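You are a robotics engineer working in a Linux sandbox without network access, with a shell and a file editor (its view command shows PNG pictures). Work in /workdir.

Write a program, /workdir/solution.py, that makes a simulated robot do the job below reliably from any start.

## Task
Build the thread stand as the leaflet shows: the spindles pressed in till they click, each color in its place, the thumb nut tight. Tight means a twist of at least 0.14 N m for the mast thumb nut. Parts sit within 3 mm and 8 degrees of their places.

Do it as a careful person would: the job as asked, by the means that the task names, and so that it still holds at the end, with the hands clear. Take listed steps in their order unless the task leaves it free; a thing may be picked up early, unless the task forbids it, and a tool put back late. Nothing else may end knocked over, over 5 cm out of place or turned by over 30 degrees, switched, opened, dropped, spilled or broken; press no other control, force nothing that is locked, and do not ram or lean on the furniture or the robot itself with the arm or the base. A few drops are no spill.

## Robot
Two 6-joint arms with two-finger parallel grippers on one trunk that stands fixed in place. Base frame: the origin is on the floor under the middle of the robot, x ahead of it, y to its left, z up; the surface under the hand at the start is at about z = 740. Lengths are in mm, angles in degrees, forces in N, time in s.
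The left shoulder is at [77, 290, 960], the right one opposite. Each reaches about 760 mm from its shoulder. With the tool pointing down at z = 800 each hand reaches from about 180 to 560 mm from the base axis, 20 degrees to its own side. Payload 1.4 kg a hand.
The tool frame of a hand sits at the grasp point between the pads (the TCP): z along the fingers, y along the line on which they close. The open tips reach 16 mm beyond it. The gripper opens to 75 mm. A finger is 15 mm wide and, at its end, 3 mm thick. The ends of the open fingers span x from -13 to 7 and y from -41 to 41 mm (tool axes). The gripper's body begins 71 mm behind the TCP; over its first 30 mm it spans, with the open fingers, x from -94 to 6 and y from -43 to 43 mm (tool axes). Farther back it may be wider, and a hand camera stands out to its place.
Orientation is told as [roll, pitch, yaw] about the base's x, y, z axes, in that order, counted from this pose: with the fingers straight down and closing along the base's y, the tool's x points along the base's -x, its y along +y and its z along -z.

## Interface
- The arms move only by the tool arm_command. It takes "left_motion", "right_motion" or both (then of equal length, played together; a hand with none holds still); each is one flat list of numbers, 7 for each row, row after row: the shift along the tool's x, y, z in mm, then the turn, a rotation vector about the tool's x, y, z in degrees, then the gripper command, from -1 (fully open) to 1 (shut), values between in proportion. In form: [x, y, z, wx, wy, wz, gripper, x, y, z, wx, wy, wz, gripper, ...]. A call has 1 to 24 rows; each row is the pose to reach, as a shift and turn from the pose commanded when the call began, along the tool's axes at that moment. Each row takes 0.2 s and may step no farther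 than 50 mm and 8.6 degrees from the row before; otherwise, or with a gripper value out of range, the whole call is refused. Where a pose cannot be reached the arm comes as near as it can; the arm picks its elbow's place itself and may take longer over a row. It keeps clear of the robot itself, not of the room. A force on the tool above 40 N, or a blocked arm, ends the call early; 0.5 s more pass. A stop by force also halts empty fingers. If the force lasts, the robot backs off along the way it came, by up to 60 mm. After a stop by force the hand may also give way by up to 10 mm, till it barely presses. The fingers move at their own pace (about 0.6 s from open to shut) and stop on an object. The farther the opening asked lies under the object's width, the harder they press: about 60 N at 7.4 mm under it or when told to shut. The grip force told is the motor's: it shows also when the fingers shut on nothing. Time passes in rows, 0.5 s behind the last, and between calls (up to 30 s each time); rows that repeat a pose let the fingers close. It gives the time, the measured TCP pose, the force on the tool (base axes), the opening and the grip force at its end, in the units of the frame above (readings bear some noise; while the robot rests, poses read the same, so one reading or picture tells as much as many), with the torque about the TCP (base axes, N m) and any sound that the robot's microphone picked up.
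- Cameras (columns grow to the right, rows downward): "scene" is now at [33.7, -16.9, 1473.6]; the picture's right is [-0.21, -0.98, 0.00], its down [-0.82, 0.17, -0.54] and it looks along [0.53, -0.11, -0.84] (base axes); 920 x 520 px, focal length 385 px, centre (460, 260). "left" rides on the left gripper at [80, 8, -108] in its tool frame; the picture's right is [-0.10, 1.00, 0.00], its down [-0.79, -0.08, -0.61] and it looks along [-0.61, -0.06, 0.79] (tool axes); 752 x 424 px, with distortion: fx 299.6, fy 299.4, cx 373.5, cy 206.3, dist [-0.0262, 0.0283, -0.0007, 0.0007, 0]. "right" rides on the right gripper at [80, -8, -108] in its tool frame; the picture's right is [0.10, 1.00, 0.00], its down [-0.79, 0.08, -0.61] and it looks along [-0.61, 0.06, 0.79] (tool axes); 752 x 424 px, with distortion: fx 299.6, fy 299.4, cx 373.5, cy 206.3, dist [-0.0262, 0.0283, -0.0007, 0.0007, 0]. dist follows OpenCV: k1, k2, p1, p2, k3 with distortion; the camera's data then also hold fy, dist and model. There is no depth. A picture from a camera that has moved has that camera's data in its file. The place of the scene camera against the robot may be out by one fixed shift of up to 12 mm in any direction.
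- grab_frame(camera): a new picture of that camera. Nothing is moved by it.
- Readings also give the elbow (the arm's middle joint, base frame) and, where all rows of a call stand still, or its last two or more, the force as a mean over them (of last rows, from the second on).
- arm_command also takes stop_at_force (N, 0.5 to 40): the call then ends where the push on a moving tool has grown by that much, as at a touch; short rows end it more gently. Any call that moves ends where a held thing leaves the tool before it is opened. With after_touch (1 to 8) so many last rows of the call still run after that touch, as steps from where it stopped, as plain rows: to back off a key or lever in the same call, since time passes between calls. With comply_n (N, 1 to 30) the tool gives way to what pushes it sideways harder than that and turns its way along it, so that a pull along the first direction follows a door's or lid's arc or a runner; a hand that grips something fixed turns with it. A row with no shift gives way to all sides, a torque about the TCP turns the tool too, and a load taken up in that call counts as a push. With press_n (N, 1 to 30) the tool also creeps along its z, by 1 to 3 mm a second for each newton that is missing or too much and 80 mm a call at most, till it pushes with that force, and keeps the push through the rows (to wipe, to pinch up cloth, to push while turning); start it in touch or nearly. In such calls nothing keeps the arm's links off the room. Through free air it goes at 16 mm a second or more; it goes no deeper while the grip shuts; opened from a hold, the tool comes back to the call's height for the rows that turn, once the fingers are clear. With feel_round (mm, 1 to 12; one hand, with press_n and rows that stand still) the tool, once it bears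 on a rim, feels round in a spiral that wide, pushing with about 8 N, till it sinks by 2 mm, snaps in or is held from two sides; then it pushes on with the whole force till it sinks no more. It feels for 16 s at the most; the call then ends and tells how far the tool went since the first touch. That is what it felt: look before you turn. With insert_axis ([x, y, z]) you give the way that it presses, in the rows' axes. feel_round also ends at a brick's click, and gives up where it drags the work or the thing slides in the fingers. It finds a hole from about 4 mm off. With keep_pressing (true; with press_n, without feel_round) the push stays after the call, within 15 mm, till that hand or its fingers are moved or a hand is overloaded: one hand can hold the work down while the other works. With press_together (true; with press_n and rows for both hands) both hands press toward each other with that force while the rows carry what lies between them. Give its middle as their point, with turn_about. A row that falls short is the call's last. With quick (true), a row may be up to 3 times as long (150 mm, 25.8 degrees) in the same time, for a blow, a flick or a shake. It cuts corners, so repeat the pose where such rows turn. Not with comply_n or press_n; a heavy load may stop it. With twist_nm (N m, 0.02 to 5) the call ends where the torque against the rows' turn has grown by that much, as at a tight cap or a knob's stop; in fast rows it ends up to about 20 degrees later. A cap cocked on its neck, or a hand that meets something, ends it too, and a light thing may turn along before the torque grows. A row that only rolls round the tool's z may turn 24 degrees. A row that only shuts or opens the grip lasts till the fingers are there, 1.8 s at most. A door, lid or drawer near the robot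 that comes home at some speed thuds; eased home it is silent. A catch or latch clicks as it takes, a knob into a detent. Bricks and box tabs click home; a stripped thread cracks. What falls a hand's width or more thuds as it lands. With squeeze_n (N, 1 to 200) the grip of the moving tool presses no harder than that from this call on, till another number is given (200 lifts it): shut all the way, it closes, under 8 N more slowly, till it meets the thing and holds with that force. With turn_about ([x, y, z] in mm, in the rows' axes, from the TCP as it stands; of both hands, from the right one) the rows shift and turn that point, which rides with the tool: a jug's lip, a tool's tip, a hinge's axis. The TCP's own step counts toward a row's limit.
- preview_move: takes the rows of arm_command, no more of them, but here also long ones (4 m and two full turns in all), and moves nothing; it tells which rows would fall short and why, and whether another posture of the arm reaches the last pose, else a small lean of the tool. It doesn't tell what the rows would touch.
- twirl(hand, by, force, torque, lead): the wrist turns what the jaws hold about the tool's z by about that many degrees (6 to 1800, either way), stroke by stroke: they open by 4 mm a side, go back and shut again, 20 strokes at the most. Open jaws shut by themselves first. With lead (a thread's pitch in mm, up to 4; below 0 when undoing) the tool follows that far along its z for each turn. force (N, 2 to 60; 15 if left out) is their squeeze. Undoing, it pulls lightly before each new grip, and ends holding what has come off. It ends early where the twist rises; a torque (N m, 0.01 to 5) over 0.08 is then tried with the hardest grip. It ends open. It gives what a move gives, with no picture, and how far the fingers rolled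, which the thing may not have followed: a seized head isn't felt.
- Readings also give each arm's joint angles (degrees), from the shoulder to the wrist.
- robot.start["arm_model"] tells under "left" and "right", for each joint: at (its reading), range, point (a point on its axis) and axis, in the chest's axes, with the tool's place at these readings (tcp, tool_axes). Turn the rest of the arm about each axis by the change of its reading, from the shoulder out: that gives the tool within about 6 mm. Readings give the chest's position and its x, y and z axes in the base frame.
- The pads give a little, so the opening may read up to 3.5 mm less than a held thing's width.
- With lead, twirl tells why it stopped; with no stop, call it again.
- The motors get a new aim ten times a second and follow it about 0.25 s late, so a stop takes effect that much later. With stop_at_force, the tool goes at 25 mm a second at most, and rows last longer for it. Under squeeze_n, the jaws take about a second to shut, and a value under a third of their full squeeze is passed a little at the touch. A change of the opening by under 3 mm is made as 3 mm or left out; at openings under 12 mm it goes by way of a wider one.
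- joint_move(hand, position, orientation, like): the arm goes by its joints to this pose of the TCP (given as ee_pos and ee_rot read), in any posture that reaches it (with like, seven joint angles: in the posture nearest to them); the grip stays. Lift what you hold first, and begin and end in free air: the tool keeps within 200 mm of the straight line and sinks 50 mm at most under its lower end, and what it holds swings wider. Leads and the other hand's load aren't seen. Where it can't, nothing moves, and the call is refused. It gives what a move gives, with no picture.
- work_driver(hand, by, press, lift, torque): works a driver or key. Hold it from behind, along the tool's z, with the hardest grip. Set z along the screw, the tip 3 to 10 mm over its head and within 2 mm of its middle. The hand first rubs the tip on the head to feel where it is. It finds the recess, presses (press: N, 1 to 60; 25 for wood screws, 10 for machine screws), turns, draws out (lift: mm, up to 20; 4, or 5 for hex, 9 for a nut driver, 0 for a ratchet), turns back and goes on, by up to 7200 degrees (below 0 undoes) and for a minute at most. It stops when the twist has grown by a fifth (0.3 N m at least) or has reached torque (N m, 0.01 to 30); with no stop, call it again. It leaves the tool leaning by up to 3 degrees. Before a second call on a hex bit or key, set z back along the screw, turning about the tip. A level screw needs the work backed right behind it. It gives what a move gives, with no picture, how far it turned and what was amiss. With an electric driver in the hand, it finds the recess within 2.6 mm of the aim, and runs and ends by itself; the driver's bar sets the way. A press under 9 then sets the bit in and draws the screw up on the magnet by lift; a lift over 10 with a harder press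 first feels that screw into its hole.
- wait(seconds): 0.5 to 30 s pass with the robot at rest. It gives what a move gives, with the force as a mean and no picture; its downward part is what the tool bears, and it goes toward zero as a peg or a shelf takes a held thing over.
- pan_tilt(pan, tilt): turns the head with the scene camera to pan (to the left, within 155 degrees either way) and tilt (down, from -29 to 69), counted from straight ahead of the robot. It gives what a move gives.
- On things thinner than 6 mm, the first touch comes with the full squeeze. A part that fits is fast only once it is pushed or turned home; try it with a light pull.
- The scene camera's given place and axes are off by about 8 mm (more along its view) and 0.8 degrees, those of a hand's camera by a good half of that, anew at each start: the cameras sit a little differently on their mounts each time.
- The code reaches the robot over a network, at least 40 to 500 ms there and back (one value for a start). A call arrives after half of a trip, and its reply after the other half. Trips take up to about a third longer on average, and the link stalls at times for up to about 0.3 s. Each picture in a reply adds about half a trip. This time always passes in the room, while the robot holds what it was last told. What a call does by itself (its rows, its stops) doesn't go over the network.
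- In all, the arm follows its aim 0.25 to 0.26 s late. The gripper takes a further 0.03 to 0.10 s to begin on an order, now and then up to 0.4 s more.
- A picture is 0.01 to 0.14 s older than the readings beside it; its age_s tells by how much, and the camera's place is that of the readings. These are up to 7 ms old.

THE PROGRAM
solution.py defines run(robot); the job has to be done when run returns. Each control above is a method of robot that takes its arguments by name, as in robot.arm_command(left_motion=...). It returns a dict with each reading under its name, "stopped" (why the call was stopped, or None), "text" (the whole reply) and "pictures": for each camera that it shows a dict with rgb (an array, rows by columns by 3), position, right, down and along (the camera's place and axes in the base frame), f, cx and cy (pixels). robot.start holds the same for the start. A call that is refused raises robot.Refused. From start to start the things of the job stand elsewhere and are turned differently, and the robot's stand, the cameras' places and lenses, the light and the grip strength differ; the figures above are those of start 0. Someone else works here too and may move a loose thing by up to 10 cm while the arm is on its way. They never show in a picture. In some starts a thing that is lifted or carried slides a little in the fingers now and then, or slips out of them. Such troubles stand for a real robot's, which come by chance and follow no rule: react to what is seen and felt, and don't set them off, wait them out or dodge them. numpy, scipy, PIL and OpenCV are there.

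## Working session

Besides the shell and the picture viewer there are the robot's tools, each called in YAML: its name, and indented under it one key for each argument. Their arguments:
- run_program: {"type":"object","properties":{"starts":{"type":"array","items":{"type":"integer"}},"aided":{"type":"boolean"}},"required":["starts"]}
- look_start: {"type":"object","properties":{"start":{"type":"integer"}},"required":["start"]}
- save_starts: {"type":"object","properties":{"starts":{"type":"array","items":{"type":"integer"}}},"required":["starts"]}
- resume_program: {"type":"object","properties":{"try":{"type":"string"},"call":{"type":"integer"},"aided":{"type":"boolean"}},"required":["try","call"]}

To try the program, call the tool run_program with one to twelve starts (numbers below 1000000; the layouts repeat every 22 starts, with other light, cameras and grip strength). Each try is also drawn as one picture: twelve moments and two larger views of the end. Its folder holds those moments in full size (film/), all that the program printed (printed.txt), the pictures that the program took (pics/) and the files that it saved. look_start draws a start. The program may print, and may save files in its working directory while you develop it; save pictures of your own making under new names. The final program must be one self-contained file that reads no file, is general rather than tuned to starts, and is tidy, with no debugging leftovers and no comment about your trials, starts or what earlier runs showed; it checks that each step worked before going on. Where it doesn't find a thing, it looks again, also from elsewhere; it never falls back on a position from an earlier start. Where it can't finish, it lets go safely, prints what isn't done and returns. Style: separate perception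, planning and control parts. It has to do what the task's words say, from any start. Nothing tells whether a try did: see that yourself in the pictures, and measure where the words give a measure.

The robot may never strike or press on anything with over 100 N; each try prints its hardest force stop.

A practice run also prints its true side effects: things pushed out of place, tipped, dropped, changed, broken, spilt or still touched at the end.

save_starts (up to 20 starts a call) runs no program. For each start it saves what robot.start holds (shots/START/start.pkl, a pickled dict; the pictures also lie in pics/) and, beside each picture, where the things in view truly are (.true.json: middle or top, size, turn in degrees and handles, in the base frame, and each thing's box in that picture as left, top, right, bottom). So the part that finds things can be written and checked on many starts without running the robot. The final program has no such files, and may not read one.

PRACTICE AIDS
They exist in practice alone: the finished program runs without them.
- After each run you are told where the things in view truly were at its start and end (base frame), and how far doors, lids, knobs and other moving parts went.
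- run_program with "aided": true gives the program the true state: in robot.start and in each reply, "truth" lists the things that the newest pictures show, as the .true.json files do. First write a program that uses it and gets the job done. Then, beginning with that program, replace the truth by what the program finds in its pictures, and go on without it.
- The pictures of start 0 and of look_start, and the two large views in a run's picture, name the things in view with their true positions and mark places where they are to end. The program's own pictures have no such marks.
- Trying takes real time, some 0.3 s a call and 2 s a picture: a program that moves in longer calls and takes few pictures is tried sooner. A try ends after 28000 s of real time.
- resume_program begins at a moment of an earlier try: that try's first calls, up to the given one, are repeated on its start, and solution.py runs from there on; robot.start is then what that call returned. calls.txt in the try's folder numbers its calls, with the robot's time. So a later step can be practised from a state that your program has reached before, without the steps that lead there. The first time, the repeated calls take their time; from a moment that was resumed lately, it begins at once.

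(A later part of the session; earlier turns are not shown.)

```bash
cd /workdir; ls; ls dev src; wc -l src/*; ls runs | tail -20
```

```text
dev
pics
runs
shots
solution.py
src
start0
tab.py
v
dev:
__pycache__
aided.py
ba0.py
build.py
cal.py
cal0.pkl
cal1.pkl
cal2.py
cal3.py
cal4.py
cal5.py
cal6.py
cp.py
ctl.py
dbg.py
dims.py
dims2.py
ed.py
fake.py
fingers.py
fr.py
kin.py
lab.py
lg.sh
mont.py
mv.py
offline.py
ov.py
rec_test.py
rs.sh
sm.sh
solution_dev.py
st.py
sv.py
t.py
tracing.py
vis.py

src:
__pycache__
a_geometry.py
b_kinematics.py
c_shapes.py
c_things.py
d_fitting.py
e_calibration.py
f_world.py
g_planning.py
h_control.py
i_survey.py
j_sight.py
k_handling.py
l_finding.py
m_fitting_in.py
n_job.py
      0 src/__pycache__
    141 src/a_geometry.py
     61 src/b_kinematics.py
    132 src/c_shapes.py
    242 src/c_things.py
    279 src/d_fitting.py
    115 src/e_calibration.py
    103 src/f_world.py
    290 src/g_planning.py
    217 src/h_control.py
    239 src/i_survey.py
    300 src/j_sight.py
    160 src/k_handling.py
    167 src/l_finding.py
    242 src/m_fitting_in.py
    186 src/n_job.py
   2874 total
024_start11
024_start12
024_start15
024_start2
024_start8
025_start2
025_start8
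026_start8
027_start0
027_start10
027_start11
027_start12
027_start14
027_start15
027_start2
027_start21
027_start3
027_start4
028_start0
029_start10wc: src/__pycache__: Is a directory
```

```bash
cd /workdir; cat src/m_fitting_in.py
```

```text
import numpy as np
from l_finding import *
from tracing import trace

# ======================================================================== control: putting the parts together

TIGHT = 0.2  # N m


def measure_held(world, arm, place, looks, is_posted):
    """Corrects where the held part is over its place, by its hand's camera and by the other's from up to so many sides."""
    part, helper = arm.held, other_arm(world, arm)
    foot = apply(world.pose_of(place), (part.kind.entry + HOVER + part.shape.bounds[0][2]) * Z)
    sighting, tried = HeldSighting(world, arm), [foot - place_of(arm.tool @ arm.mount)]
    for look in range(looks):
        if look or not is_posted:
            is_moved = post_lookout(world, [helper], foot, subjects=[part, place.host], sights=tried, elevation=35.0, distance=180.0)
            if look and not is_moved:
                break
        sighting.add_side_view(helper)
        tried = [*sighting.sights, foot - sighting.views[-1].eye]
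        if sighting.doubt < 0.55:
            break
    sighting.conclude()
    check_grip(arm)
    trace("note", "measured", len(sighting.views), len(sighting.sights), round(sighting.doubt, 2))
    if looks > 1 and not sighting.sights:
        raise Mishap("the stand isn't where it was")


def line_up(world, arm, place):
    """Sets the held part right over its place. Gives the pose that it is to go down to."""
    part, hover, goal = arm.held, arm.held.kind.entry + HOVER, world.pose_of(place)
    if norm(place_of(part.T - raised(goal, hover))) > 15:
        carry_over(world, arm, goal, hover + 10)
    for attempt in range(4):
        measure_held(world, arm, place, 3 if attempt else 1, attempt > 0)
        goal = part.kind.like(world.pose_of(place), part.T)
        miss = difference(raised(goal, hover), part.T)
        trace("line_up", arm, part, miss, "")
        arm.settle(raised(goal, hover))
        if attempt and norm(miss[:2]) < 3.5 and norm(miss[3:]) < 2.5:
            break
    return goal


def holding_at(arm, goal, height):
    """The tool's pose when the held part is so high over the goal."""
    return raised(goal, height) @ inverse(arm.in_hand)


def rubbing(arm, aim, force, radius, rounds):
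    """Aims that press the held part down where this aim has it, and lead it round that place."""
    count = 8 * rounds + 1
    outward = np.minimum(np.linspace(0.6, 1, count), np.arange(count)[::-1])[:, None] * heading(45.0 * np.arange(count))
    return arm.loaded(shifted(aim, radius * outward), force * (0.4 * outward - Z))


def tap_in(arm, goal, entry):
    """Lowers the held part onto an opening, in the middle and then round it, till it goes in. Else it lifts it off."""
    kind = arm.held.kind
    if height_over(goal, arm.lead) < entry - 2.5:
        return True
    arm.settle(raised(goal, entry + HOVER))
    spots = [np.zeros(3)] * 3 + list(1.1 * heading(np.arange(5) * 144)) + list(2.2 * heading(30 + np.arange(7) * 154))
    way = (place_of(raised(goal, entry - 1.5)) - place_of(arm.lead)) * (0.7, 0.7, 1)
    touching = nudged(arm.aim, difference(arm.calibration.reading_for(shifted(arm.tool, way)), arm.reading))
    above = arm.aim
    for tap, spot in enumerate(spots):
        descent = nudged(above, np.outer(eased(norm(place_of(touching - above)) / 3), difference(touching, above)))
        pressing = arm.loaded(touching, -kind.touch * np.outer((0.35, 0.7, 1), Z))
        arm.must_play(np.r_[[above], descent, pressing, rubbing(arm, touching, kind.touch, 1.0, min(tap, 1))])
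        trace("bear", arm, goal)
        if height_over(goal, arm.lead) < entry - 2.5:
            return True
        landed = place_of(arm.lead) - place_of(raised(goal, height_over(goal, arm.lead)))
        touching = shifted(touching, 0.8 * (spot - landed))
        above = shifted(touching, 6 * Z)
    arm.glide(holding_at(arm, goal, kind.entry + HOVER), pace=3.0)
    return False


def slide_home(arm, goal):
    """Lowers a part that has entered till it sits. Tells whether it does, by the arm's readings."""
    arm.glide(holding_at(arm, goal, -1.5), pace=6.0)
    trace("slid", arm, goal)
    for firmness in (1.0, 1.5, 2.0, 2.5):
        height = height_over(goal, arm.lead)
        if height < 1.5:
            break
        centre = arm.calibration.reading_for(holding_at(arm, goal, height - 1))
        arm.must_play(rubbing(arm, centre, firmness * arm.held.kind.touch, firmness, 2))
        trace("rub", arm, goal)
    return height_over(goal, arm.lead) < 3.0 and norm(place_of(arm.lead - goal)[:2]) < 4


def is_well_in(world, arm, place):
    """Whether the cameras show the held part so far in its place that it is safer let go than drawn out."""
    arm.relax()
    measure_held(world, arm, place, 1, True)
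    miss = difference(arm.held.T, world.pose_of(place))
    trace("note", "well in?", miss)
    return norm(miss[:2]) < 4 and miss[2] < 0.6 * arm.held.kind.entries[-1]


def click_in(arm, goal):
    """Pushes the held part down its axis, harder each time, till it clicks. Tells whether it went home."""
    shares = np.r_[eased(7), 1, 1, 1, 1 - eased(4)]
    for force in (24, 30, 35):
        arm.link.heard.clear()
        stopped = arm.play(arm.loaded(arm.reading, -np.outer(np.maximum(shares * force, 3), axis_of(goal))))
        trace("pressed", arm, goal, stopped)
        if any("snap" in sound or "click" in sound for sound in arm.link.heard):
            return True
    return abs(height_over(goal, arm.lead)) < 1.5


def put_in(world, arm, place):
    """Fits the held part to its place and lets go. A cone's wide mouth needs no feeling for."""
    part = arm.held
    for _ in range(2):
        goal = line_up(world, arm, place)
        world.base_was_touched()
        if part.kind is CONE or all(tap_in(arm, goal, entry) for entry in part.kind.entries):
            break
    else:
        raise Mishap(f"the {part.name} doesn't go in")
    if part.kind is SPINDLE and not click_in(arm, goal):
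        raise Mishap("the spindle doesn't click")
    if part.kind is not SPINDLE and not (slide_home(arm, goal) or is_well_in(world, arm, place)):
        raise Mishap(f"the {part.name} sticks on its way in")
    let_go(arm)
    part.level, part.doubt = False, 12.0


def centre_bar(world, bar, bias=0.0):
    """Turns the bar square to the base within its play, by shutting two fingers on one of its wires."""
    goal = pose(turn_about(Z, bias) @ axes_of(world.base), place_of(bar.T))
    plan = plan_pinch(world, bar, goal)
    if plan is None:
        raise Mishap("no hand can get at the guide bar's wires")
    arm, tool = plan
    park(world, other_arm(world, arm))
    arm.open_to(PINCH_OPENING)
    travel(world, arm, backed(tool, BACK_OFF))
    for distance in (20, 0):
        see_stand(world, arm)
        tool = shifted(tool, place_of(bar.T) - place_of(goal))
        goal = pose(axes_of(goal), place_of(bar.T))
        arm.glide(backed(tool, distance), pace=5.0)
    arm.settle(tool, across=0.8, along=3.0)
    arm.close(20)
    arm.open_to(PINCH_OPENING)
    arm.glide(backed(tool, BACK_OFF), pace=6.0)
    see_stand(world, arm)
    trace("note", "bar", bar_skew(world, bar))


def bar_skew(world, bar):
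    return difference(bar.T, world.base)[5]


class Screwing:
    """Turns the nut on its thread, stroke by stroke."""

    OPENING = 42.0

    def __init__(self, world, nut):
        self.world, self.nut, self.bar = world, nut, nut.place.host
        plan = plan_strokes(world, nut)
        if plan is None:
            raise Mishap("no hand can turn the thumb nut")
        self.arm, self.grip, self.first, self.last = plan
        self.halfway = (self.first + self.last) / 2

    def _tools(self, angles):
        return pose(turn_about(Z, angles), place_of(self.nut.T)) @ self.grip.holding

    @property
    def gap(self):
        return height_over(self.bar.T, self.nut.T) - BAR_THICKNESS

    def look(self):
        if not see_stand(self.world, self.arm, self.nut):
            self.world.unseat(self.nut)
            raise Mishap("the thumb nut doesn't show on the mast")
        self.nut.place.offset = at(0, 0, BAR_THICKNESS + self.gap)
        trace("gap", self)

    def approach(self):
        """Brings the open fingers round the nut halfway through a stroke, where the arm has most room, and turns them back."""
        park(self.world, other_arm(self.world, self.arm))
        self.arm.open_to(self.OPENING)
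        travel(self.world, self.arm, backed(self._tools(self.halfway), BACK_OFF))
        for distance in (20, 0):
            self.look()
            self.arm.glide(backed(self._tools(self.halfway), distance), pace=5.0)
        self.swing(self.halfway, (self.halfway + self.first) / 2)
        self.look()
        self.swing((self.halfway + self.first) / 2, self.first)

    def swing(self, start, end):
        self.arm.must_play(self.arm.calibration.reading_for(self._tools(start + (end - start) * eased(abs(end - start) / 6))))

    def leave(self):
        self.swing(self.first, self.halfway)
        self.arm.glide(backed(self.arm.tool, BACK_OFF), pace=6.0)

    def stroke(self, squeeze, torque, span):
        """Grips the nut, turns it by span degrees at most and goes back. Tells whether it resisted with the torque."""
        arm, start = self.arm, self._tools(self.first)
        arm.settle(start, across=1.5, along=1.5, tries=3)
        angles = self.first + max(self.last - self.first, -span) * eased(13.3)
        aims = arm.calibration.reading_for(self._tools(angles))
        has_resisted = arm.close_and_twist(squeeze, aims, torque)
        trace("stroke", self, squeeze, has_resisted)
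        if not self.grip.fits(arm.opening):
            raise Mishap("the fingers missed the thumb nut")
        reached = norm(difference(aims, arm.reading)[:, 3:]).argmin()
        arm.open_to(self.OPENING, aims[reached::-1])
        return has_resisted

    def run_down(self, gap):
        """Spins the nut with a light grip till it is within gap mm of the bar, or resists."""
        for _ in range(14):
            self.look()
            strokes = int(np.clip((self.gap - gap) / 0.5, 1, 4))
            if self.gap < gap or any(self.stroke(20, 0.11, 120) for _ in range(strokes)) and self.gap < 1.5:
                return
        raise Mishap("the thumb nut doesn't go down its thread")

    def tighten(self):
        """Turns the nut home, then on in short strokes till it resists with well over the twist that is asked for."""
        for _ in range(10):
            if self.stroke(20, 0.11, 120):
                break
            self.look()
        for squeeze in (32, 32, 32, 38, 38, 44, 44, 50, 50, 60):
            self.look()
            if self.stroke(squeeze, TIGHT, 25):
                return self.look()
        raise Mishap("the thumb nut doesn't get tight")
```

```bash
cd /workdir; cat src/a_geometry.py src/b_kinematics.py src/c_things.py
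```

```text
import numpy as np
from scipy.spatial.transform import Rotation

# ======================================================================== geometry
# Poses are 4x4 matrices, or arrays of them. Lengths are in mm, angles in degrees.

X, Y, Z = np.eye(3)
DOWN = np.diag([-1.0, 1.0, -1.0])


def turn(vector):
    vector = np.radians(vector)
    return Rotation.from_rotvec(vector.reshape(-1, 3)).as_matrix().reshape(*vector.shape, 3)


def turn_about(axis, angle):
    return turn(np.asarray(angle, float)[..., None] * axis)


def turn_of(R):
    return np.degrees(Rotation.from_matrix(R.reshape(-1, 3, 3)).as_rotvec()).reshape(R.shape[:-1])


def pose(R=np.eye(3), p=(0, 0, 0)):
    p = np.asarray(p, float)
    T = np.zeros((*np.broadcast_shapes(R.shape[:-2], p.shape[:-1]), 4, 4))
    T[..., :3, :3], T[..., :3, 3], T[..., 3, 3] = R, p, 1
    return T


def at(*p):
    return pose(p=p)


def axes_of(T):
    return T[..., :3, :3]


def place_of(T):
    return T[..., :3, 3]


def axis_of(T):
    return T[..., :3, 2]


def inverse(T):
    R = np.swapaxes(axes_of(T), -1, -2)
    return pose(R, -(R @ T[..., :3, 3:])[..., 0])


def apply(T, points):
    """One pose applied to any array of points, or many poses to one point or one list of points."""
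    points = np.asarray(points, float)
    origin = place_of(T)[..., None, :] if T.ndim > 2 and points.ndim > 1 else place_of(T)
    return points @ np.swapaxes(axes_of(T), -1, -2) + origin


def shifted(T, by):
    return pose(axes_of(T), place_of(T) + by)


def pivoted(T, R, pivot):
    return pose(R, pivot - R @ pivot) @ T


def nudged(T, twist):
    """T shifted by twist[:3] and turned about its own origin by twist[3:], in the outer axes."""
    return pose(turn(twist[..., 3:]) @ axes_of(T), place_of(T) + twist[..., :3])


def moved(T, twist, pivot):
    """T turned about the pivot by twist[3:] and shifted by twist[:3]."""
    return shifted(pivoted(T, turn(twist[..., 3:]), pivot), twist[..., :3])


def difference(T, start):
    """The twist that nudges start into T."""
    rotation = turn_of(axes_of(T) @ np.swapaxes(axes_of(start), -1, -2))
    return np.concatenate([place_of(T) - place_of(start), rotation], -1)


def twist_about(pivot, T, start):
    """The twist about the pivot that moves start into T."""
    return difference(T @ inverse(start) @ at(*pivot), at(*pivot))


def norm(v):
    return np.linalg.norm(v, axis=-1)


def unit(v):
    v = np.asarray(v, float)
    return v / np.maximum(norm(v)[..., None], 1e-9)


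def heading(angle):
    angle = np.radians(angle)
    return np.stack([np.cos(angle), np.sin(angle), 0 * angle], -1)


def bearing(v):
    return np.degrees(np.arctan2(v[..., 1], v[..., 0]))


def wrapped(angle):
    return (angle + 180) % 360 - 180


def angle_between(a, b):
    return np.degrees(np.arccos(np.clip((unit(a) * unit(b)).sum(-1), -1, 1)))


def swing(a, b):
    """The shortest rotation that takes direction a to direction b."""
    axis = np.cross(a, b)
    if norm(axis) < 1e-9:
        axis = np.cross(a, X if abs(unit(a)[0]) < 0.9 else Y)
    return turn(unit(axis) * angle_between(a, b))


def grid(*ranges):
    """All combinations of the values, as one flat array for each range."""
    return [values.ravel() for values in np.meshgrid(*ranges, indexing="ij")]


def steps(reach, step):
    """Values a step apart that cover -reach to reach, 0 among them."""
    count = int(round(reach / step))
    return step * np.arange(-count, count + 1.0)


def eased(length):
    """Shares of a way that start and end gently and never step by more than 1 / length."""
    count = int(length * np.pi / 2) + 2
    return (1 - np.cos(np.pi * np.arange(1, count + 1) / count)) / 2


def tool_pose(p, azimuth=0.0, tilt=0.0, roll=0.0):
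    """The tool at p, its fingers tilted from straight down toward azimuth, then rolled about them."""
    return pose(turn_about(Z, azimuth) @ turn_about(-Y, tilt) @ DOWN @ turn_about(Z, roll), p)
import numpy as np
from a_geometry import *

# ======================================================================== kinematics


class Chain:
    """The joints of one arm in the robot's base frame. side is 1 for the left arm, -1 for the right."""

    LIMITS = np.array([(-148, 173), (-88, 118), (2, 175), (-88, 88), (2, 178), (-118, 118)], float)
    HOME = np.array([0, 0, 90, 90, 90, 0], float)
    UPPER_ARM, FOREARM, WRIST = 264.0, np.hypot(245, 60), 74.0
    STRAIGHT = np.degrees(np.arctan2(60, 245))
    WRIST_IN_TOOL = np.array([-44, 0, -166.3])

    def __init__(self, side):
        self.side = side
        self.points = np.array([(60, 0, 920), (80, 0, 960), (80, 0, 1224), (325, 0, 1284),
                                (325, 0, 1210), (325, 0, 1210)]) + 300 * side * Y
        self.axes = np.array([-side * Z, Y, Y, Y, side * X, side * Z])
        self.tool = pose(DOWN, (281, 300 * side, 1043.7))

    def forward(self, q):
        """The tool's pose, and a point on each joint's axis with that axis."""
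        T = pose(p=np.zeros((*q.shape[:-1], 3)))
        points, axes = [], []
        for j, (point, axis) in enumerate(zip(self.points, self.axes)):
            points.append(apply(T, point))
            axes.append(axes_of(T) @ axis)
            R = turn_about(axis, q[..., j] - self.HOME[j])
            T = T @ pose(R, point - R @ point)
        return T @ self.tool, np.stack(points, -2), np.stack(axes, -2)

    def solve(self, T):
        """The joint angles for these tool poses; out of reach, the elbow's angle falls below its range."""
        wrist = apply(T, self.WRIST_IN_TOOL) - self.points[1] + 20 * X
        azimuth = bearing(wrist)
        M = turn_about(Z, -azimuth) @ axes_of(T) @ DOWN
        lean = np.degrees(np.arcsin(np.clip(-M[..., 1, 2], -1, 1)))
        pitch = np.arctan2(M[..., 0, 2], M[..., 2, 2])
        roll = np.degrees(np.arctan2(M[..., 1, 0], M[..., 1, 1]))
        out = norm(wrist[..., :2]) - 20 + self.WRIST * np.sin(pitch)
        up = wrist[..., 2] + self.WRIST * np.cos(pitch)
        a, b, span = self.UPPER_ARM, self.FOREARM, np.hypot(out, up)
        bend = np.arccos(np.clip((span ** 2 - a * a - b * b) / (2 * a * b), -1, 1))
        shoulder = 90 - np.degrees(np.arctan2(up, out) + np.arctan2(b * np.sin(bend), a + b * np.cos(bend)))
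        elbow = np.degrees(bend) + self.STRAIGHT
        hand = wrapped(np.degrees(pitch) + 180 - shoulder - elbow)
        elbow = np.where(span > a + b, a + b - span, elbow)
        return np.stack([-self.side * azimuth, shoulder, elbow, hand, 90 + self.side * lean, self.side * roll], -1)

    def nearest(self, T):
        """The postures within the joints' limits that come nearest to these tool poses."""
        q = self.solve(T).clip(*self.LIMITS.T)
        q[..., 2] = np.maximum(q[..., 2], self.STRAIGHT + 0.5)
        return q

    def slack(self, q):
        """How many degrees the postures keep from the joints' limits and from a straight elbow."""
        room = np.minimum(q - self.LIMITS[:, 0], self.LIMITS[:, 1] - q).min(-1)
        return np.minimum(room, (q[..., 2] - self.STRAIGHT) / 3)
from functools import lru_cache
import numpy as np
from a_geometry import *
from c_shapes import *

# ======================================================================== the gripper and the kit

FULL_OPENING = 75.0
FOREARM_RADIUS = 55.0
FOREARM = Shape().rod((0, 0, -40), (0, 0, 290), FOREARM_RADIUS)


def camera_mount(side):
    along, right = unit([-0.6093, -0.06 * side, 0.7906]), unit([-0.0977 * side, 0.9952, 0])
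    down = unit(np.cross(along, right))
    return pose(np.c_[np.cross(down, along), down, along], (81.2, 7.3 * side, -107.9))


def finger_outline(opening):
    """The edges of the fingers that the hand's camera sees clearly, in the tool's frame."""
    corners = np.array([(8.4, 22.3, -48), (7.3, 7.8, -10.7), (7.6, 2.85, 15.8), (7.6, 0, 15.8), (-6, 0, 14.8),
                        (-43.6, 1.8, -30)]) + opening / 2 * Y
    return Shape().outline(corners, closed=False).outline(corners * (1, -1, 1), closed=False)


@lru_cache(None)
def gripper_shape(opening):
    """The fingers and the gripper's body, in the tool's frame."""
    sections = [((-6, 7.5), 3, 15.7), ((-27.5, 7.5), 8, -10.5), ((-64, 8.5), 25, -54)]
    shape = Shape()
    for side in (-1, 1):
        for pair in zip(sections, sections[1:]):
            shape.hull([(x, side * (opening / 2 + y), z) for xs, thick, z in pair for x in xs for y in (0, thick)])
    shape.block((-94, 9), (-opening / 2 - 26, opening / 2 + 26), (-75, -54))
    return shape.block((-94, 9), (-46, 46), (-100, -66))


@lru_cache(None)
def hand_shape(side, opening):
    """All that moves with the tool and may hit things, with some room to spare round the camera and the wrist."""
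    shape, mount = Shape(), camera_mount(side)
    for corners in gripper_shape(opening).corners:
        shape.hull(corners)
    shape.block((-12, 12), (-12, 12), (-26, -1), mount).rod((-20, 0, -135), apply(mount, -14 * Z), 8)
    return shape.rod((-44, 0, -100), (-44, 0, -140), 40).rod((-44, 0, -135), (-44, 0, -200), 88)


# The world's frame lies on the parts board, under the middle of the base as it is laid out;
# x points away from the robot. The base's own frame starts out the same.
TABLE = -11.0
BOARD_X, BOARD_Y = (-76.3, 183.0), (-359.7, 359.7)
RACK_SEATS = [at(-31.5, y, 16.0) for y in (168.0, 210.0, 252.0)]
MAST_ON_BEARERS = pose(turn_about(X, 90), (133.5, 290.5, 14.0))
BAR_ON_BEARERS = at(153.0, -200.0, 8.0)

SPINDLE_SEATS = [at(-25.5, y, 18.0) for y in (75.0, 0.0, -75.0)]
BOBBIN_SEAT, PIN_TOP = at(38.5, -80.0, 22.0), 39.5
MAST_SEAT, SOCKET_TOP = at(38.5, 0.0, 10.0), 40.0
SPINDLE_FOOT, SPINDLE_TOP, COLLAR, FLANGE = -14.0, 74.0, 4.0, 4.0
MAST_SHOULDER, TENON_TOP, STUD_TOP, BAR_THICKNESS = 191.0, 198.0, 211.0, 8.0
THREAD_START = 5.5  # how far above the bar the nut takes on the thread


def base_shape():
    shape = Shape().box((-56.5, 18.2), (-109.8, 109.8), (2.7, 18)).box((18.2, 56), (-109.8, 109.8), (2.7, 9.7))
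    for seat in SPINDLE_SEATS:
        shape.rim(4.25, 18, seat[:2, 3])
    shape.box((25.6, 51.4), (-12.9, 12.9), (9.7, SOCKET_TOP)).rectangle((32.1, 44.9), (-6.4, 6.4), SOCKET_TOP)
    pin = BOBBIN_SEAT[:2, 3]
    return shape.frustum((7.8, 9.7), (7.8, 22), pin).frustum((2.65, 22), (2.65, PIN_TOP), pin)


def bar_shape():
    shape = Shape().box((-9, 9), (-88, 88), (0, BAR_THICKNESS)).rectangle((-4.35, 4.35), (-4.35, 4.35), BAR_THICKNESS)
    for root, eye in ((75, 75), (-12, 0), (-75, -75)):
        shape.rod((-9, root, 4), (-59, eye, 4), 1.3).rod((-64, eye, 2.8), (-64, eye, 5.2), 6.2)
        shape.rim(6, 4.5, (-64, eye)).rim(4, 4.5, (-64, eye))
    return shape


BASE = base_shape()
BOARD = Shape().box(BOARD_X, BOARD_Y, (TABLE, -0.2), foot=False).box((-43.4, -19.4), (150.2, 270.1), (0, 15.8))
BOARD_PLAN = Shape().block(BOARD_X, BOARD_Y, (-999, 999))
RACK = Shape().block((-43.4, -19.4), (150.2, 270.1), (0, 15.8))
BEARERS = Shape()
for bearer_xs, bearer_y in (((118, 149), 245), ((118, 149), 135), ((125, 168), -155), ((125, 168), -245)):
    BEARERS.block(bearer_xs, (bearer_y - 3.5, bearer_y + 3.5), (0, 8))
TABLE_TOP = Shape().block((-900, 900), (-1200, 1200), (TABLE - 100, TABLE))
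BEYOND_TABLE = Shape().block((-500, 600), (630, 900), (TABLE, 220)).block((-500, 600), (720, 900), (TABLE, 370))
TRUNK = Shape().block((-200, 60), (-50, 50), (700, 1400)).block((-200, 176), (-420, 420), (860, 893))  # in the robot's frame


def support_level(point):
    on_board = BOARD_X[0] < point[0] < BOARD_X[1] and BOARD_Y[0] < point[1] < BOARD_Y[1]
    return 0.0 if on_board else TABLE


class Grip:
    """A way to hold a part: the point on it that lies depth beyond the TCP, and the tool's angles in the part's frame.

    Fingers that close with a cant or a twist turn the part till it lies flat on the pads; span is the room that it takes up
    between them at first. A makeshift grip only serves to move the part to a handier place.
    """

    def __init__(self, point, width, depth, tilt, lean=0.0, azimuth=0.0, cant=0.0, twist=0.0, span=None, cost=0.0,
                 makeshift=False):
        R = turn_about(Z, azimuth) @ turn_about(X, lean) @ turn_about(-Y, tilt) @ DOWN
        self.holding = pose(R, point) @ at(0, 0, -depth)
        self.closing = moved(self.holding, np.array([0, 0, 0, cant, 0, twist]), point)
        self.width, self.span, self.twist, self.cost, self.makeshift = width, span or width, twist, cost, makeshift

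    def fits(self, opening):
        """Whether fingers that stop at this opening hold the part as meant."""
        return opening > 2.5 if self.width is None else max(self.width - 4.5, self.width / 4) < opening < self.width + 3


def scoops(height, span, depth):
    """Grips that take a round part anyhow, from whatever side a hand can reach."""
    return [Grip(height * Z, None, depth, tilt, lean, span=span, cost=20, makeshift=True)
            for tilt in range(-165, 181, 15) for lean in steps(80, 20)]


def over_tips(height, depth, tilt):
    """The point on a part's axis at which a grip keeps the fingertips at this height."""
    return Z * (height + (15.7 - depth) * abs(np.cos(np.radians(tilt))) + 7.5 * abs(np.sin(np.radians(tilt))))


def tilt_cost(tilt, best=35):
    return ((tilt - best) / 25) ** 2 if 0 <= tilt <= 70 else 4.0


class Kind:
    """A sort of part.

    play is the room that the open fingers leave it on each side; wobble, the degrees by which it may lie askew on the
    pads; slack, the mm and degrees by which it may be off when seated. entries are the heights above its seat at which
    it meets an opening, and touch is the force that feels it into them. rests maps the tilts at which it may be set down
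    to the tilts at which it then lies. shades bounds the logarithm of its brightness over that of the table.
    symmetry counts the turns about its axis that leave it the same.
    """

    def __init__(self, name, shape, grips, squeeze, play, wobble, slack, entries, rests, touch=2.5, shades=(-3, 3),
                 symmetry=36):
        self.name, self.shape, self.grips, self.squeeze, self.play = name, shape, grips, squeeze, play
        self.wobble, self.slack, self.rests, self.shades = wobble, slack, rests, shades
        self.entries, self.entry, self.touch = entries, entries[0], touch
        self.sound = np.array([not grip.makeshift for grip in grips])
        self.round = symmetry > 4
        self.stands = self.round and 0 in rests
        self.turns = pose(turn_about(Z, np.arange(symmetry) * 360 / symmetry))

    def like(self, goal, T):
        """Of the poses in which such a part looks as it does at goal, the one nearest to T."""
        if self.round:
            return pose(swing(axis_of(T), axis_of(goal)) @ axes_of(T), place_of(goal))
        goals = goal @ self.turns
        return goals[norm(difference(goals, T)[:, 3:]).argmin()]

    def lying(self, point, R):
        """The pose of such a part, turned by R, on a level support at point."""
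        lowest = (self.shape.samples @ R.T)[:, 2].min()
        return pose(R, np.array(point, float) - (R @ self.shape.middle) * (1, 1, 0) - lowest * Z)

    def resting(self, point, tilt, azimuth):
        return self.lying(point, turn_about(Z, azimuth) @ turn_about(Y, tilt))

    def usual_rests(self):
        """The poses in which such a part mostly lies, round the origin."""
        tilt = min(self.rests)
        return [self.resting(np.zeros(3), tilt, azimuth) for azimuth in range(0, 1 if self.round and not tilt else 360, 6)]


# The logarithms of red over green and of green over blue.
TINTS = {"red": (1.0, 0.05), "yellow": (0.18, 1.0), "blue": (-0.35, -0.5), "purple": (0.35, -0.6), None: (0.0, 0.02)}
COLOURS = ("red", "yellow", "blue")
LOW_TILTS, ALL_TILTS = range(0, 66, 5), range(-170, 181, 10)
STEEP_TILTS = [tilt for tilt in ALL_TILTS if tilt not in LOW_TILTS]

BOBBIN = Kind(
    "bobbin",
    Shape().frustum((10.25, 0), (10.25, 1)).frustum((9.8, 1), (9.8, 10.6), rims=(False, False))
    .frustum((10.25, 10.6), (10.25, 11.6)).rim(3.1, 0).rim(3.1, 11.6),
    [Grip(over_tips(1, 11, tilt), 20.5, 11, tilt, cost=tilt_cost(tilt, 25)) for tilt in LOW_TILTS]
    + [Grip(5.8 * Z, 20.5, 9, tilt, cost=4) for tilt in ALL_TILTS] + scoops(5.8, 24, 11),
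    squeeze=20, play=7, wobble=2, slack=(0.3, 0.5), entries=[PIN_TOP - BOBBIN_SEAT[2, 3]], rests={0: 0, 25: 0, 90: 90})
NUT = Kind(
    "thumb nut",
    Shape().frustum((7, 0), (7, 5)).frustum((14.4, 5), (14.4, 14), rims=(True, False))
    .frustum((14.4, 14), (13.6, 15), rims=(False, True)).rim(3.9, 15).rim(3.9, 0),
    [Grip(over_tips(2, 10, tilt), 28, 10, tilt, cost=tilt_cost(tilt)) for tilt in LOW_TILTS]
    + [Grip(10 * Z, 28, depth, tilt, cost=4, makeshift=True) for tilt in ALL_TILTS for depth in (6, 12.5)] + scoops(10, 32, 11),
    squeeze=25, play=7, wobble=2, slack=((0.3, 0.3, 3), 1), rests={0: 0, 20: 0, 90: 90}, shades=(-4, -0.65),
    entries=[STUD_TOP - MAST_SHOULDER - BAR_THICKNESS - THREAD_START], touch=1.5)
HOLDER = Kind(
    "cone holder",
    Shape().frustum((21, 0), (21, FLANGE)).frustum((11.25, FLANGE), (9.85, 26.3), rims=(True, False))
    .frustum((9.85, 26.3), (8.5, 28.6), rims=(False, True)).rim(5.1, 28.6).rim(5.1, 0),
    [Grip(over_tips(height, depth, tilt), 21, depth, tilt, cost=tilt_cost(tilt) + cost)
     for tilt in LOW_TILTS for height, depth, cost in ((7, 6, 0), (13, 10, 2))]
    + [Grip(19 * Z, 21, 8, tilt, cost=3, makeshift=True) for tilt in ALL_TILTS]
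    + [Grip(height * Z, 21, depth, tilt, cant=cant, span=21 + abs(cant) / 4, cost=(cant / 25) ** 2 + depth / 2, makeshift=True)
       for tilt in range(20, 90, 3) for cant in (-40, -30, -18, 0, 18, 30, 40) for height, depth in ((21, 9), (25, 11), (26, 13))]
    + scoops(14, 44, 11),
    squeeze=20, play=6, wobble=1.5, slack=(0.4, 0.5), entries=[SPINDLE_TOP - COLLAR], rests={0: 0, 28: 0, 115: 115},
    touch=2.0, shades=(-0.15, 3))
CONE = Kind(
    "cone",
    Shape().frustum((22.1, 4.3), (16.6, 54), rims=(True, False)).frustum((16.6, 54), (15, 57), rims=(False, True))
    .frustum((9.7, 57), (9.7, 62)).rim(7.3, 62).frustum((14.5, 0), (14.5, 4.3), rims=(True, False)).rim(12, 0),
    [Grip(height * Z, 45 - 0.22 * height, 4, tilt, cost=tilt_cost(tilt)) for tilt in [*LOW_TILTS, *STEEP_TILTS]
     for height in (30, 40)] + scoops(30, 60, 8),
    squeeze=25, play=8, wobble=2.5, slack=(1, 2), entries=[SPINDLE_TOP - COLLAR - FLANGE], rests={0: 0, 96.3: 96.3})
SPINDLE = Kind(
    "spindle",
    Shape().frustum((4, -12.7), (4, 0)).frustum((8, 0), (8, COLLAR)).frustum((4, COLLAR), (4, 72), rims=(True, False))
    .frustum((4, 72), (2.2, SPINDLE_TOP), rims=(False, True)),
    [Grip(height * Z, 8, 4, tilt, cost=tilt_cost(tilt) + cost) for tilt in range(15, 66, 5)
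     for height, cost in ((38, 0), (52, 0.5))]
    + [Grip(height * Z, 8, depth, tilt, cost=tilt_cost(tilt) + depth / 2) for tilt in range(55, 71, 3)
       for height in (26, 38) for depth in (11, 13)]
    + [Grip(30 * Z, 8, 12.5, tilt, cost=4, makeshift=True) for tilt in ALL_TILTS] + scoops(30, 24, 12.5),
    squeeze=60, play=8, wobble=0.7, slack=(0, 0), entries=[-SPINDLE_FOOT], rests={93: 93})
MAST = Kind(
    "mast",
    Shape().box((-6, 6), (-6, 6), (1, MAST_SHOULDER)).box((-4, 4), (-4, 4), (MAST_SHOULDER, TENON_TOP))
    .frustum((2.9, TENON_TOP), (2.9, STUD_TOP)),
    [Grip(height * Z, 12, depth, tilt, twist=twist,
          cost=((tilt - 60) / 40) ** 2 + (twist / 25) ** 2 + abs(height - 95) / 40 + (depth - 5) / 8)
     for tilt in range(50, 131, 10) for height in (75, 95, 112, 130) for depth in (5, 10, 12)
     for twist in (-36, -30, -24, -12, 0, 12, 24, 30, 36)],
    squeeze=60, play=9, wobble=0.5, slack=(0.2, (0.6, 0.6, 1.5)), entries=[SOCKET_TOP - MAST_SEAT[2, 3]], rests={90: 90},
    symmetry=4)
BAR = Kind(
    "guide bar",
    bar_shape(),
    [Grip((-24, -8.4, 4), 2.5, depth, tilt, lean, azimuth=-13.5, cost=tilt_cost(tilt, 40) + (lean / 30) ** 2 + cost)
     for tilt in LOW_TILTS for lean in steps(40, 10) for depth, cost in ((8, 0), (13, 3))],
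    squeeze=50, play=8, wobble=3, slack=(0.3, (0.7, 0.7, 2.5)), rests={0: 0}, shades=(-0.15, 3), symmetry=1,
    entries=[STUD_TOP - MAST_SHOULDER, TENON_TOP - MAST_SHOULDER], touch=1.5)

FINISHED_STAND = [(MAST.shape, MAST_SEAT), (BAR.shape, MAST_SEAT @ at(0, 0, MAST_SHOULDER)),
                  *((kind.shape, seat @ at(0, 0, z)) for seat in SPINDLE_SEATS for kind, z in ((SPINDLE, 0), (CONE, COLLAR + FLANGE)))]
```

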